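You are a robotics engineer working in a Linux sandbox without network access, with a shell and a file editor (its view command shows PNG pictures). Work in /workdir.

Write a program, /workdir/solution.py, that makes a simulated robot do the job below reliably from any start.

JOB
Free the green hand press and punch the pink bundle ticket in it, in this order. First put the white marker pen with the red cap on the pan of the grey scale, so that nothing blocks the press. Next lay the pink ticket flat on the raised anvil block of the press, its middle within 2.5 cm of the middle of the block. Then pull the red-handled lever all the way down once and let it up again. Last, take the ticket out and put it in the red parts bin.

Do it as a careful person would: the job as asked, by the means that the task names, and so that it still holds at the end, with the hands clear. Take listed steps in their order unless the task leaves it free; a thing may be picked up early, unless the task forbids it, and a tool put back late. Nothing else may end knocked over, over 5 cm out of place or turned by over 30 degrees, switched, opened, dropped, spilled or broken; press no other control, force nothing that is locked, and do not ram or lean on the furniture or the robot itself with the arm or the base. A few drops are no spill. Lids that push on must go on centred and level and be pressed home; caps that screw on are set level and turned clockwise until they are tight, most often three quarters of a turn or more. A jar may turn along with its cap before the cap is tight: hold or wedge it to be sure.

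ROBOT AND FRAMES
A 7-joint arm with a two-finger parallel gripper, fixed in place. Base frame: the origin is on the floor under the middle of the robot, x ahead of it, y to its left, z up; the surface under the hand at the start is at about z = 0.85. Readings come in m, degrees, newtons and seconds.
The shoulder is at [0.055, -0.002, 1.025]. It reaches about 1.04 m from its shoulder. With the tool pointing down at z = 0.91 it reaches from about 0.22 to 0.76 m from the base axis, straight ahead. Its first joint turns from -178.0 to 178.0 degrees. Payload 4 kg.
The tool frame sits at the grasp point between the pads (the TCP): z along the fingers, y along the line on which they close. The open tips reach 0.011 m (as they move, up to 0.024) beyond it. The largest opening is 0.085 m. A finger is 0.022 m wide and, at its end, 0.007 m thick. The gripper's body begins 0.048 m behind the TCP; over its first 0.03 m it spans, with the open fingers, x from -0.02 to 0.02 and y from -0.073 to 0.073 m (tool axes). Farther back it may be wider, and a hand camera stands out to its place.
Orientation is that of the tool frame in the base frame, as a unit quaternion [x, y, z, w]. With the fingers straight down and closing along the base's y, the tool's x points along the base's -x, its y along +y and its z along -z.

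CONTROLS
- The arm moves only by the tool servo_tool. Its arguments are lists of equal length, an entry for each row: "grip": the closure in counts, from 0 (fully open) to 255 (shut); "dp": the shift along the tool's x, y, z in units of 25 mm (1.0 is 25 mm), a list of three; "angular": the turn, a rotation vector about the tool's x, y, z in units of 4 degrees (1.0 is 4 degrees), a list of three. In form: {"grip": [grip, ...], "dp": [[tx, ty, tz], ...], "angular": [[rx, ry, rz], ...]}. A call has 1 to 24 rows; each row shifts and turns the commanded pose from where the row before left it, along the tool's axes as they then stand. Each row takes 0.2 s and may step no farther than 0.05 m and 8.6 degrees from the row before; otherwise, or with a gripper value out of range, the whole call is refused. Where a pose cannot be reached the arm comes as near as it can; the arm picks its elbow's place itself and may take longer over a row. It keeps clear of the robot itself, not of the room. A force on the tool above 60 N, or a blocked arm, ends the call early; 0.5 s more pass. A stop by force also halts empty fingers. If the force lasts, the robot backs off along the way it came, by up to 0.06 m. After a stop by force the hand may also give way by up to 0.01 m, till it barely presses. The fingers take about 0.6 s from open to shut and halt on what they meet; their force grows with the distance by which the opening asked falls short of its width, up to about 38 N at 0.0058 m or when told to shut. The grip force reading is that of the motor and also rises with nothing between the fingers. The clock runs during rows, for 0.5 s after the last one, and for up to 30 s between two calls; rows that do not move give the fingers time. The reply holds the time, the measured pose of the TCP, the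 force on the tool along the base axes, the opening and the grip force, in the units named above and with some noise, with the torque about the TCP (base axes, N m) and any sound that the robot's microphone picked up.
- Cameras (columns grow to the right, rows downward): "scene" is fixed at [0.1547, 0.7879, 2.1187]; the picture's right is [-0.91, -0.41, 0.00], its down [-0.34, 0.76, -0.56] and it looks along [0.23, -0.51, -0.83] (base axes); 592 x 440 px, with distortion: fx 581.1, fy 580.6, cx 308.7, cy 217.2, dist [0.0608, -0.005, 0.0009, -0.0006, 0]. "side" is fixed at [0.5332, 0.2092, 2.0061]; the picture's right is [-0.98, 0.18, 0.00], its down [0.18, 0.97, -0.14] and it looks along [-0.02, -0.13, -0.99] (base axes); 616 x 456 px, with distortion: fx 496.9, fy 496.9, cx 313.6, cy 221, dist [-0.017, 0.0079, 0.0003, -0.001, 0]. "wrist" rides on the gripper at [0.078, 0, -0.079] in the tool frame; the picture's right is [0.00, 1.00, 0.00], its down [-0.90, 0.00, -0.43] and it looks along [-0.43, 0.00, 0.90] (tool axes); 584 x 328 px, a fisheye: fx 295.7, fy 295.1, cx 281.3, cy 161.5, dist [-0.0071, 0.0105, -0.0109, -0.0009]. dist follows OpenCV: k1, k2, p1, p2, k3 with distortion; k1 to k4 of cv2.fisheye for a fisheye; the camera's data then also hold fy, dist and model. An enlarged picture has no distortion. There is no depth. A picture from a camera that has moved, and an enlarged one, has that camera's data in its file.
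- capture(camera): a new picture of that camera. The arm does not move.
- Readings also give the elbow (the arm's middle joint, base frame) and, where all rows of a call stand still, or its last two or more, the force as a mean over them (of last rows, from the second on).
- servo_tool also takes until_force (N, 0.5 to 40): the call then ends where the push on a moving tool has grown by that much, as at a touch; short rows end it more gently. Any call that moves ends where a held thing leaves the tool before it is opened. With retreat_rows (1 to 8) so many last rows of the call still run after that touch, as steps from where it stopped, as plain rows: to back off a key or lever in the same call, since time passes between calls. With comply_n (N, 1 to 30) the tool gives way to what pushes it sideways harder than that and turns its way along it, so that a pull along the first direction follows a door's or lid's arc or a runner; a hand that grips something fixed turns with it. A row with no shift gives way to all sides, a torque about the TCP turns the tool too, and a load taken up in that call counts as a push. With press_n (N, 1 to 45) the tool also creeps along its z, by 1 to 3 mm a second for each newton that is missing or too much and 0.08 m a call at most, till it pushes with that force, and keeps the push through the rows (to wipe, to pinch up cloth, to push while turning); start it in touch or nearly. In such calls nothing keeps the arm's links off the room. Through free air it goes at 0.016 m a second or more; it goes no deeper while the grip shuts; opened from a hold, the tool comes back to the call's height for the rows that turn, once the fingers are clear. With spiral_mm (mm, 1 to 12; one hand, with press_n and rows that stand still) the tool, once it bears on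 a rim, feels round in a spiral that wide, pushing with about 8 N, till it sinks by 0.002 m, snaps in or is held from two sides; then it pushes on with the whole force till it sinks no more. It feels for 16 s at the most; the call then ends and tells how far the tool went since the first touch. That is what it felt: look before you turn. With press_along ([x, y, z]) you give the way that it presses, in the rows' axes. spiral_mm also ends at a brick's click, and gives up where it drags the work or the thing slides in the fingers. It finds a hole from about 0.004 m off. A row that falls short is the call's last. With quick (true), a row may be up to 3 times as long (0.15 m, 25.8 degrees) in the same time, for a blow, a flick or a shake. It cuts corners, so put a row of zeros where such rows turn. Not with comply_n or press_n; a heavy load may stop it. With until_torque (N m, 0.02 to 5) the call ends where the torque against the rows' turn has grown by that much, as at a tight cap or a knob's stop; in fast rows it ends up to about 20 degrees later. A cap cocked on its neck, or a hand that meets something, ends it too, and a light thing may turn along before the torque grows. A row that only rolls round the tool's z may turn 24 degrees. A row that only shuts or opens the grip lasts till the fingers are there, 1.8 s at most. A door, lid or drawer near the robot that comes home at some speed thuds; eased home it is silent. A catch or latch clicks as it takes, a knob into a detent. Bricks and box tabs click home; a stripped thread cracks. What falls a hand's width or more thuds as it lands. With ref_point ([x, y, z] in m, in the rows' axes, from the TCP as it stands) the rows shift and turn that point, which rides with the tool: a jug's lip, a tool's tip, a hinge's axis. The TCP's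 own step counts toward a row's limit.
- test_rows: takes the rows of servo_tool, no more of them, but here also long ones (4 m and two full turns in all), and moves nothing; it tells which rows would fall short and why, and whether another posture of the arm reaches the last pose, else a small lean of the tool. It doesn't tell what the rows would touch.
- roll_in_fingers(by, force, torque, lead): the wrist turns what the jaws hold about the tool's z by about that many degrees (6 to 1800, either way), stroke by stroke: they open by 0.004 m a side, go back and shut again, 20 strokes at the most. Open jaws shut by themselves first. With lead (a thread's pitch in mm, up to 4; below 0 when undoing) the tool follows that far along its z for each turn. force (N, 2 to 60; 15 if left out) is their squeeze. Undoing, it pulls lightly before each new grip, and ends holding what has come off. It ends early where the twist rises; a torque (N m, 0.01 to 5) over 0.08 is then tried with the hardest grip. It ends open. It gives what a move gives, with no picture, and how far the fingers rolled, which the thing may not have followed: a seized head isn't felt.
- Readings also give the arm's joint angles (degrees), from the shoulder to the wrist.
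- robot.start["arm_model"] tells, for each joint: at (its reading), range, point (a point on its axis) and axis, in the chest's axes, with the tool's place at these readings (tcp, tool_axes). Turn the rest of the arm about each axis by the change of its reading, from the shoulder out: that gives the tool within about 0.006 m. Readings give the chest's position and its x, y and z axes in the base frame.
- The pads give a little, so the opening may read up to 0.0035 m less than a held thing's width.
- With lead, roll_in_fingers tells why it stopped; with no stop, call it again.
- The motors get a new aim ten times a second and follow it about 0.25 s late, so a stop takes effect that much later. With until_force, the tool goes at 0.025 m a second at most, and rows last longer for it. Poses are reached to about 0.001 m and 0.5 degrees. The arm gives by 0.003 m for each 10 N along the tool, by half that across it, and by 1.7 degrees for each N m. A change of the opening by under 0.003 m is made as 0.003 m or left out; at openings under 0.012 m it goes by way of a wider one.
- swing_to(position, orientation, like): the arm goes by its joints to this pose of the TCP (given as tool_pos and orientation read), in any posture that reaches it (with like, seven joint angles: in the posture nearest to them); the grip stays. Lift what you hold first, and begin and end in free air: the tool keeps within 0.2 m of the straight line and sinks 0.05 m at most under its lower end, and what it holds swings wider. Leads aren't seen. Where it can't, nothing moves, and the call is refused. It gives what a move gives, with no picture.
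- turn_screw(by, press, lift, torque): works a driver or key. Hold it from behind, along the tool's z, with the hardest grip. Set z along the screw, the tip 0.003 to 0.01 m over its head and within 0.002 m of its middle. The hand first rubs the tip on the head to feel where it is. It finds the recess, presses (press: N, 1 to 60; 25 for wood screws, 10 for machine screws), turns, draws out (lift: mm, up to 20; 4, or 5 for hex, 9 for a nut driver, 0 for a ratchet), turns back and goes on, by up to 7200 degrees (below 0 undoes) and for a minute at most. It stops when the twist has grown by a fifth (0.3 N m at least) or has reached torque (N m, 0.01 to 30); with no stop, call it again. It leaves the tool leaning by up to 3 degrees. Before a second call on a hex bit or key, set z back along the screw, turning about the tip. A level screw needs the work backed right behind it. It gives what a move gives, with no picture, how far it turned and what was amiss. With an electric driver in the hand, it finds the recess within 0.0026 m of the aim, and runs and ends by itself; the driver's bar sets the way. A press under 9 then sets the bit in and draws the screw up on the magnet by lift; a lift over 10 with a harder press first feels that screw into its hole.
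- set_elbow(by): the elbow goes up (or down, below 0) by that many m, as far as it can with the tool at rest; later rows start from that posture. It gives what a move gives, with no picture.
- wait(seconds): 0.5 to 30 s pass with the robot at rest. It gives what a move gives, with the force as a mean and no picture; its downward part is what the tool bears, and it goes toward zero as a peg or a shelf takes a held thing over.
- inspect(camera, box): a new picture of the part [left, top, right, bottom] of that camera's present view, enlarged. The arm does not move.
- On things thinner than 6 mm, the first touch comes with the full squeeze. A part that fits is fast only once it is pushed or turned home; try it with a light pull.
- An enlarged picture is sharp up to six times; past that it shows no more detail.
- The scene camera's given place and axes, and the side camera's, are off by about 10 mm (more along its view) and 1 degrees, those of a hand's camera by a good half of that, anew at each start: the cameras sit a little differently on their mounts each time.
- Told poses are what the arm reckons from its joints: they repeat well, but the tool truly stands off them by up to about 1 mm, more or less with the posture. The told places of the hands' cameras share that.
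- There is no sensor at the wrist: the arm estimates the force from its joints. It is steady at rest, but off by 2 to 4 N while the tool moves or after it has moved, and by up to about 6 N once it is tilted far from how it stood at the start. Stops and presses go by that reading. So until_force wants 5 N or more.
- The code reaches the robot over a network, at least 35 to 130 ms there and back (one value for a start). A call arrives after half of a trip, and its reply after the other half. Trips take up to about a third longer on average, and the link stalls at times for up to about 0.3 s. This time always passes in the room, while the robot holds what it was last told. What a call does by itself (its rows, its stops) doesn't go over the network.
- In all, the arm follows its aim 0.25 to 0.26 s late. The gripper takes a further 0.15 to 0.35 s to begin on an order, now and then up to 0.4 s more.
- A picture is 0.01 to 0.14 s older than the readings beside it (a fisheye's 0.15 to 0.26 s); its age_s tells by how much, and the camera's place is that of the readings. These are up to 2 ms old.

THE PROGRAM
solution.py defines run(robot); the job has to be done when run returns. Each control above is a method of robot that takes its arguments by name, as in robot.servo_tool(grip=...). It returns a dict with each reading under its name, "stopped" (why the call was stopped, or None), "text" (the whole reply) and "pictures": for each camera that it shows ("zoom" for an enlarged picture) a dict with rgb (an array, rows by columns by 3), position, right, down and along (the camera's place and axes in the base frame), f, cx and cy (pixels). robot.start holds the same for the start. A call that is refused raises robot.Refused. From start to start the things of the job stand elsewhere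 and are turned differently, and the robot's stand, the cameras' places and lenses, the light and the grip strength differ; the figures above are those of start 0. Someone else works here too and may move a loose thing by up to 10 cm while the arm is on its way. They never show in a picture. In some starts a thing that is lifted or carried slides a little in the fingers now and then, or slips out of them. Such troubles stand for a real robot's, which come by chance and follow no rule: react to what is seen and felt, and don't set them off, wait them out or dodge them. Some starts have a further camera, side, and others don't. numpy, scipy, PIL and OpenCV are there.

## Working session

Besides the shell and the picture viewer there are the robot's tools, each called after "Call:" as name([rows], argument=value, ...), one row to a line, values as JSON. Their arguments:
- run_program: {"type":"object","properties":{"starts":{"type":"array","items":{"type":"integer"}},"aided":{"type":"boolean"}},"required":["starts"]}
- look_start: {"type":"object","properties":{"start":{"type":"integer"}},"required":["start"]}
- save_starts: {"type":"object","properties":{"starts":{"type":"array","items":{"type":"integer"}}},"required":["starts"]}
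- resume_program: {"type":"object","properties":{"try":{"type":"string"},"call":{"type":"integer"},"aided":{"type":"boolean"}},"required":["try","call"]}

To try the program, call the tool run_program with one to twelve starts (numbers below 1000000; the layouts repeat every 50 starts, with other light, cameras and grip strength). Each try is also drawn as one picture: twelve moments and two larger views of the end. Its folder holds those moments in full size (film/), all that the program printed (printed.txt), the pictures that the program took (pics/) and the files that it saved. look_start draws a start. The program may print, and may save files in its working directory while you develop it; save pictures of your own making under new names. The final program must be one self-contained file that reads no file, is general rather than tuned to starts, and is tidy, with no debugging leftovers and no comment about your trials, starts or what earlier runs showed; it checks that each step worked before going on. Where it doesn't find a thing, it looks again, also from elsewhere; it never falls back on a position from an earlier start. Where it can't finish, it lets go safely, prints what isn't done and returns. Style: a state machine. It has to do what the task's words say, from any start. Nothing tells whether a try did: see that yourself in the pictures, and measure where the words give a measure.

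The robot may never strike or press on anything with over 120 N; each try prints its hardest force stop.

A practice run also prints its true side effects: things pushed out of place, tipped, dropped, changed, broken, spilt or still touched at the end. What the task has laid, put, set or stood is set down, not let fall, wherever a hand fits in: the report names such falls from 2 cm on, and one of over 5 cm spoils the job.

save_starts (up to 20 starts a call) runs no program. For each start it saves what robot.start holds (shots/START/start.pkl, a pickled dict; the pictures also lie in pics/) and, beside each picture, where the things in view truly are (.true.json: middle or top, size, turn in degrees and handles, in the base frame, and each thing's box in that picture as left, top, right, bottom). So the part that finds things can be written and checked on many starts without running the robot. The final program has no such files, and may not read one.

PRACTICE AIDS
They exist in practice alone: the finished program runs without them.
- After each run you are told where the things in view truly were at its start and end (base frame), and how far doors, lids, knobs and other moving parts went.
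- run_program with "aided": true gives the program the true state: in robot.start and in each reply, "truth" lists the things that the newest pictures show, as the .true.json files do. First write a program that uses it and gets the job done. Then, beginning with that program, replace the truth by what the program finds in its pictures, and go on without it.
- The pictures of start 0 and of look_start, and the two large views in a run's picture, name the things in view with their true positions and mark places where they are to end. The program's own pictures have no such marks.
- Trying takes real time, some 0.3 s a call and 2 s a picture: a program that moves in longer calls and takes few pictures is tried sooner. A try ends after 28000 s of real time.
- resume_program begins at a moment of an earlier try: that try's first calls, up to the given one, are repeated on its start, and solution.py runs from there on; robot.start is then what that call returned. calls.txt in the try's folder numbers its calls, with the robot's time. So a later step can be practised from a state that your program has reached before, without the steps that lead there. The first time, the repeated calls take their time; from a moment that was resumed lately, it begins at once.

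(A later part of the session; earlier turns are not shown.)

```bash
cd /workdir && cat dev/anvil.py; echo ------; cat dev/ends.py; echo ------; cat dev/drops.py | head -30
```

```text
"""offline: ticket's distance from the block's middle, in the pictures before and after the pull"""
import sys,glob,json,os
exec(open('/workdir/solution.py').read())
run_id=sys.argv[1]; rows=[]
for s in sys.argv[2:]:
    n=int(s)%50
    th={t['name']:t for f in glob.glob(f'/workdir/shots/{n}/pics/*.true.json') for t in json.load(open(f))['things']}
    a=th['snap press anvil']; press=level(*a['top'][:2],a['yaw']+90); casts=[]; out=[]; pics=[]
    P=sorted(glob.glob(f'/workdir/runs/{run_id}_start{s}/pics/*_wrist.png'))
    for f in P:
        d=json.load(open(f[:-3]+'json')); d['rgb']=cv2.imread(f)[:,:,::-1]
        cam=Eyes.camera_of(d); p=Picture(d,cam,casts)
        loc=carry(inv(press),cam[:3,3])
        if not (0.2<np.linalg.norm(loc)<0.36 and loc[2]>0.2): continue
        spot,score=TICKET.search([p],press[:3,3],0.05,ON_ANVIL)
        if score<0.6: continue
        pf=PRESS.fit([p],press,(1e-5,1e-5,0,0,0,1e-3),0.01,MOUNT_PLAY); p.camera=cam@pf.correction
        ft=TICKET.fit([p],spot@ON_ANVIL,LEVEL); fr=TICKET.fit([p],spot@ON_ANVIL,ANY_WAY)
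        l=inv(press)@ft.pose
        out.append('%s: %.0f mm off, tilt %.0f'%(f[-13:-10],1000*np.linalg.norm(l[:2,3]-ANVIL_MIDDLE),tilt_of(fr.pose))); pics.append(f)
    print(s,' | '.join(out),flush=True)
    ims=[]
    for f in (pics[0],P[-2],P[-1]):
        im=cv2.resize(cv2.imread(f),(292,164),interpolation=cv2.INTER_AREA); cv2.putText(im,f'{s}:{f[-13:-10]}',(5,16),0,0.5,(0,255,255),2); ims.append(im)
    rows.append(np.hstack(ims))
cv2.imwrite('/workdir/dev/m1.png',np.hstack([np.vstack(rows[:5]),np.vstack(rows[5:])]))
------
import cv2,numpy as np,glob,sys
run=sys.argv[1]; picks=[int(x) for x in sys.argv[2].split(',')]; ims=[]
for s in sys.argv[3:]:
    P=sorted(glob.glob(f'/workdir/runs/{run}_start{s}/pics/*_wrist.png')); row=[]
    for k in picks:
        im=cv2.resize(cv2.imread(P[k]),(438,246),interpolation=cv2.INTER_AREA); cv2.putText(im,f'{s}:{P[k].split("/")[-1][:3]}',(5,20),0,0.6,(0,255,255),2); row.append(im)
    ims.append(np.hstack(row))
cv2.imwrite('/workdir/dev/m1.png',np.vstack(ims))
------
# ======== dev: let the ticket go on purpose, to practise the recovery
_bin, _lay = Job.bin_ticket, Job.lay_ticket
def _rng(j):
    if 'rng' not in _S: _S['rng'] = np.random.default_rng(int(np.sum(j.arm.robot.start['pictures']['wrist']['rgb'], dtype=np.int64)))
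    return _S['rng']
def _drop_bin(self):
    _S['drops'] = _S.get('drops', 0) + 1
    if _S['drops'] > 2: return _bin(self)
    r = _rng(self); _S['job'] = self; _S['state'] = 'bin_ticket'; _log('STATE bin_ticket call', _S['n'], 'DROP')
    spot = [(-0.02, -0.19), (-0.15, -0.31), (-0.07, -0.08), (-0.16, -0.17), (-0.08, -0.28)][r.integers(5)] + r.uniform(-0.03, 0.03, 2)
    pitch = r.uniform(20, 70); h = r.uniform(0.11, 0.17)
    routines = [[self.pose_at((*spot, yaw), h) @ turn(Y, pitch) @ inv(self.in_hand)] for yaw in r.uniform(-70, 20, 8)]
    self.begin(routines, self.room(0), self.arm.balls())
    _log('TROUBLE deliberate drop at', spot * 1000, round(h, 2), round(pitch))
    self.arm.grip(0.03); self.arm.load = None
    raise Trouble('deliberate')
def _drop_lay(self):
    _S['lays'] = _S.get('lays', 0) + 1
    if _S['lays'] > 1: return _lay(self)
    r = _rng(self); _S['job'] = self; _S['state'] = 'lay_ticket'; _log('STATE lay_ticket call', _S['n'], 'DROP')
    u = r.uniform(-0.125, -0.04)
    self.begin([[self.pose_at((-0.137, 0.012, 0), 0.07) @ turn(Y, 15) @ inv(self.in_hand)]], self.room(0), WRIST_BALLS)
    back = self.arm.aim
    self.arm.move(self.pose_at((u, 0.012, 0), 0.062) @ turn(Y, 15) @ inv(self.in_hand))
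    _log('TROUBLE deliberate drop at', round(u * 1000))
    self.arm.grip(0.02); self.arm.move(shift(self.press[:3, :3] @ (0, 0.04, 0)) @ self.arm.aim); self.arm.load = None; self.way_out = [shift(self.press[:3, :3] @ (0, 0.04, 0.03)) @ back]
    raise Trouble('deliberate')
Job.bin_ticket, Job.lay_ticket = _drop_bin, _drop_lay
VISITS, TROUBLES = 45, 7
```

View /workdir/runs/054_start2028/film.png

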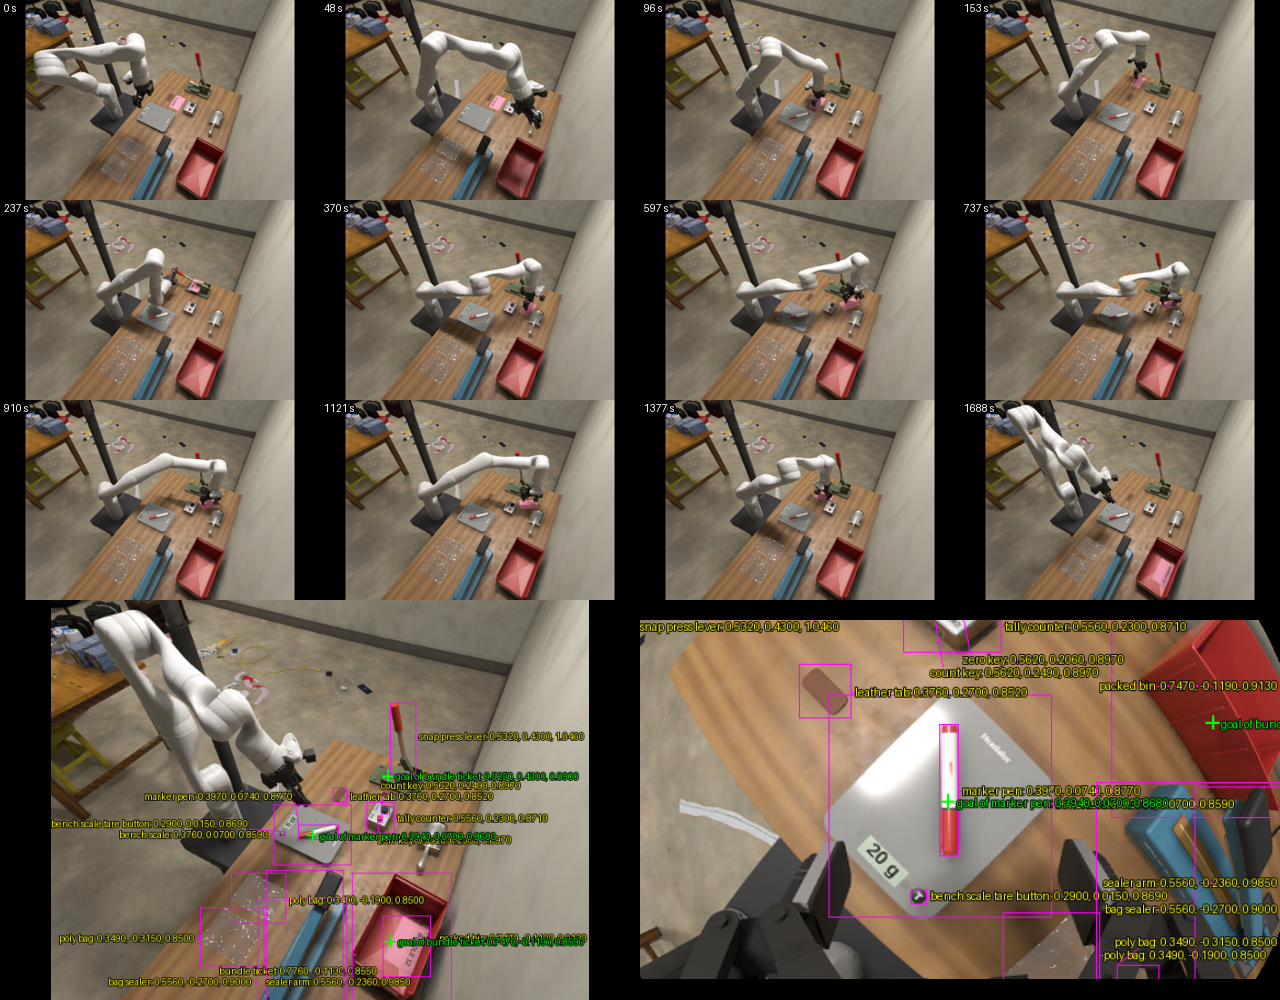

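View /workdir/runs/054_start2003/film.png

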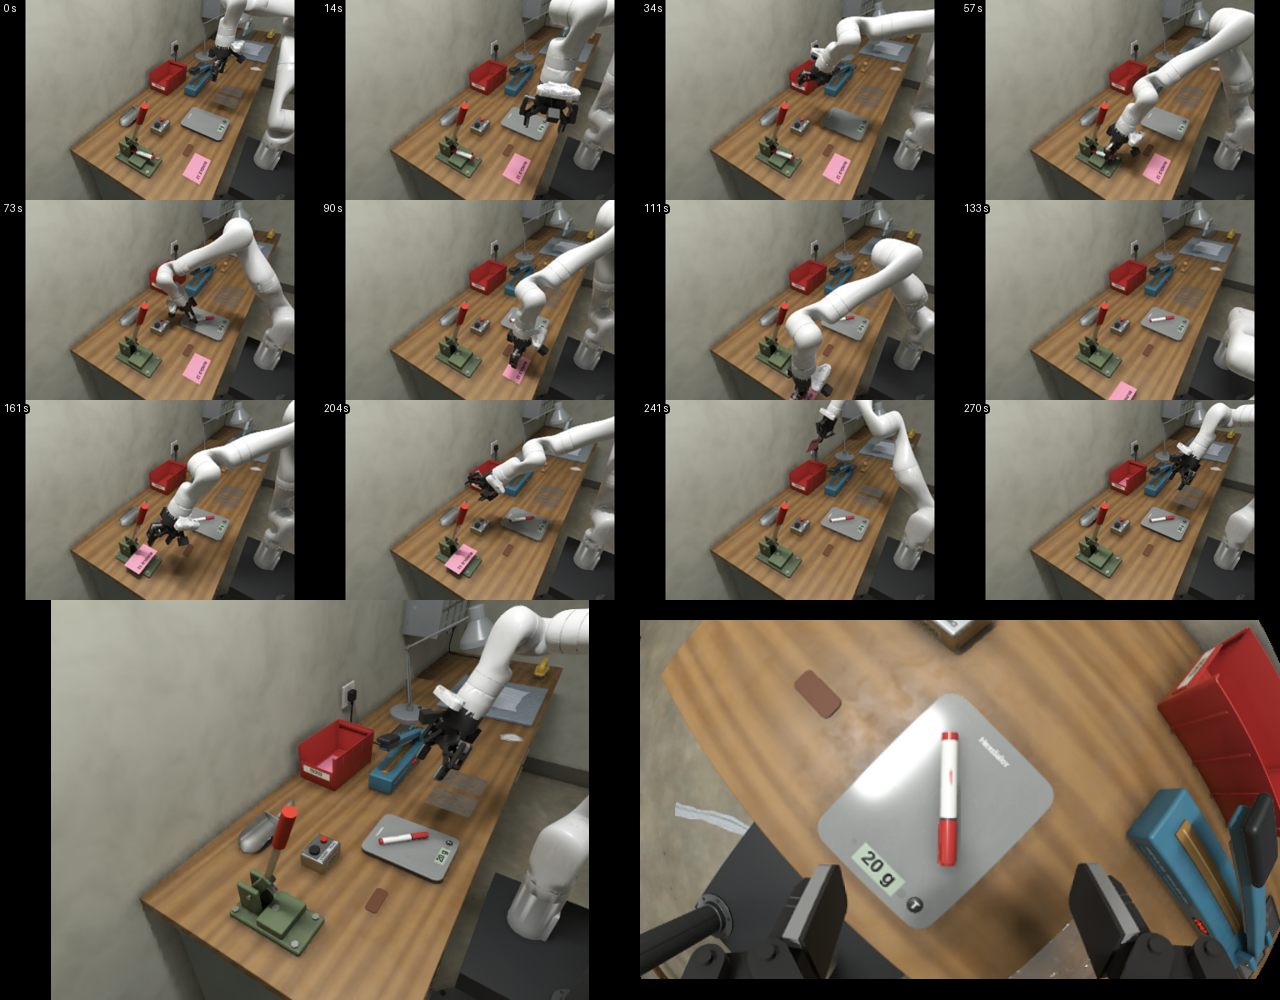

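View /workdir/runs/054_start2033/film.png

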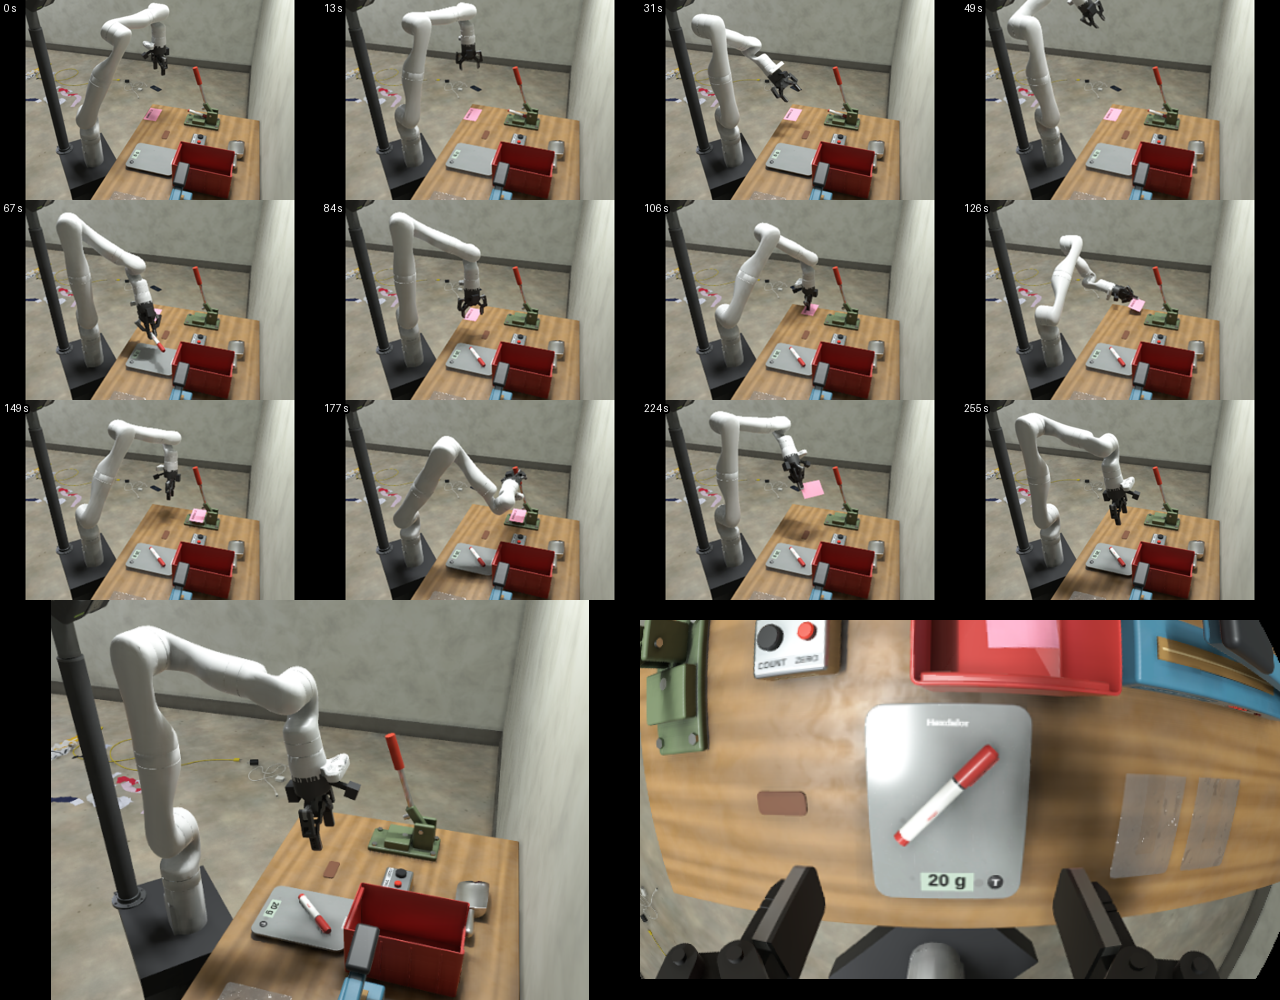

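View /workdir/runs/054_start2008/film.png

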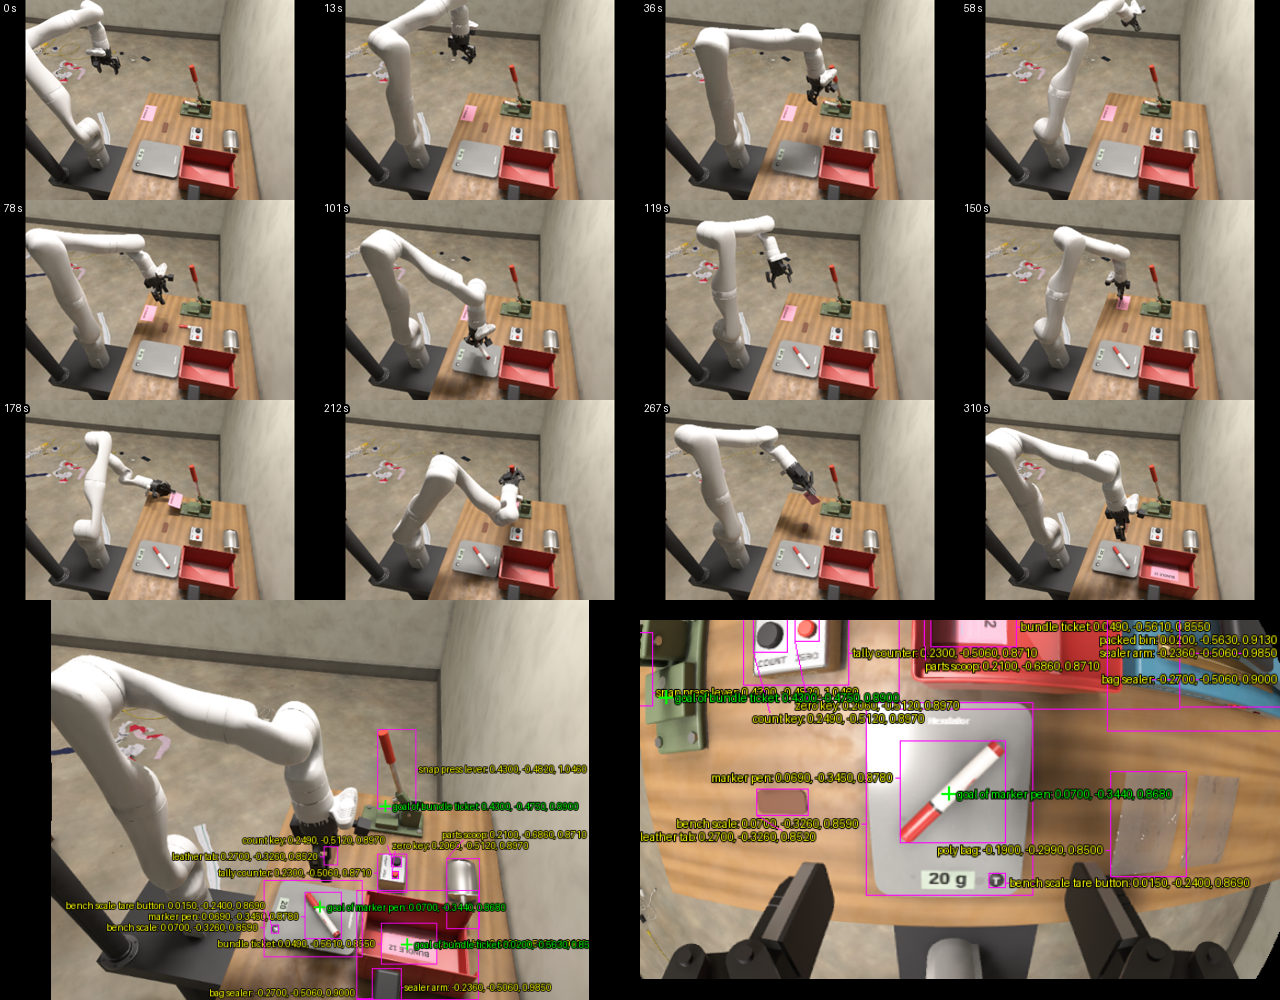

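```bash
cd /workdir && timeout 560 python3 dev/anvil.py 054 2003 2008 2014 2017 2022 2028 2033 2036 2044 2047; md5sum solution.py dev/final_v2.py runs/054_start2003/solution.py
```

```text
2003 112: 14 mm off, tilt 1 | 139: 14 mm off, tilt 1
2008 136: 14 mm off, tilt 1 | 162: 14 mm off, tilt 0
2014 114: 14 mm off, tilt 0 | 138: 14 mm off, tilt 0
2017 108: 17 mm off, tilt 1 | 133: 17 mm off, tilt 1
2022 108: 13 mm off, tilt 1 | 132: 13 mm off, tilt 1
2028 163: 13 mm off, tilt 1 | 189: 13 mm off, tilt 1
2033 107: 15 mm off, tilt 0 | 133: 15 mm off, tilt 1
2036 122: 15 mm off, tilt 1 | 145: 15 mm off, tilt 1
2044 114: 12 mm off, tilt 1 | 137: 12 mm off, tilt 1
2047 102: 13 mm off, tilt 1 | 127: 13 mm off, tilt 1
a31b28895d12be1521161711326f367c  solution.py
a31b28895d12be1521161711326f367c  dev/final_v2.py
a31b28895d12be1521161711326f367c  runs/054_start2003/solution.py
```

View /workdir/dev/m1.png

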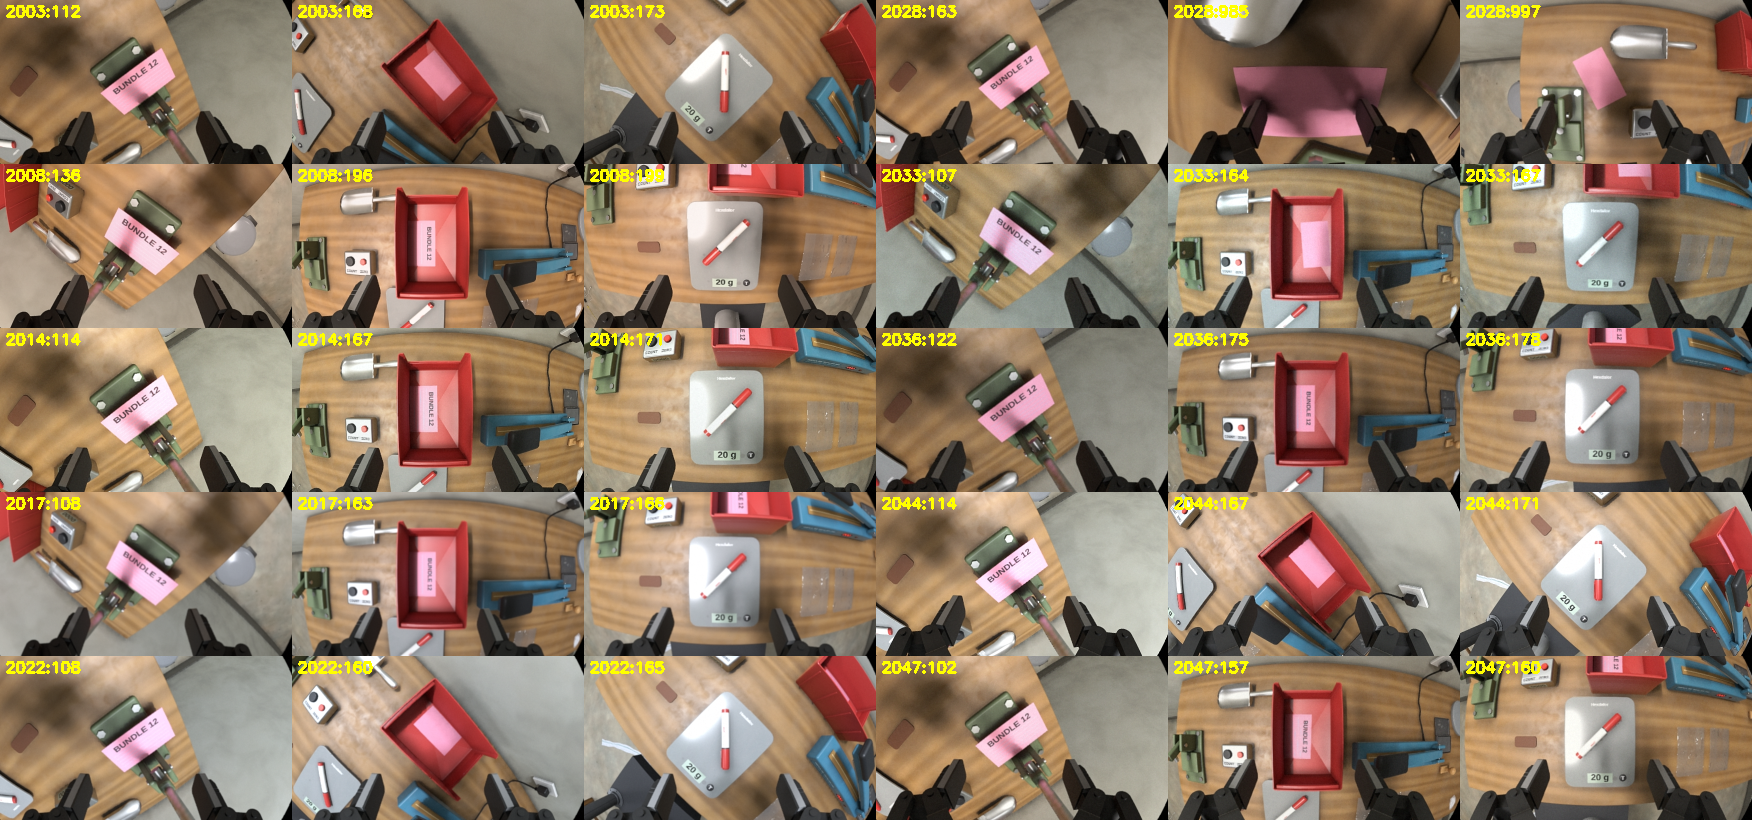

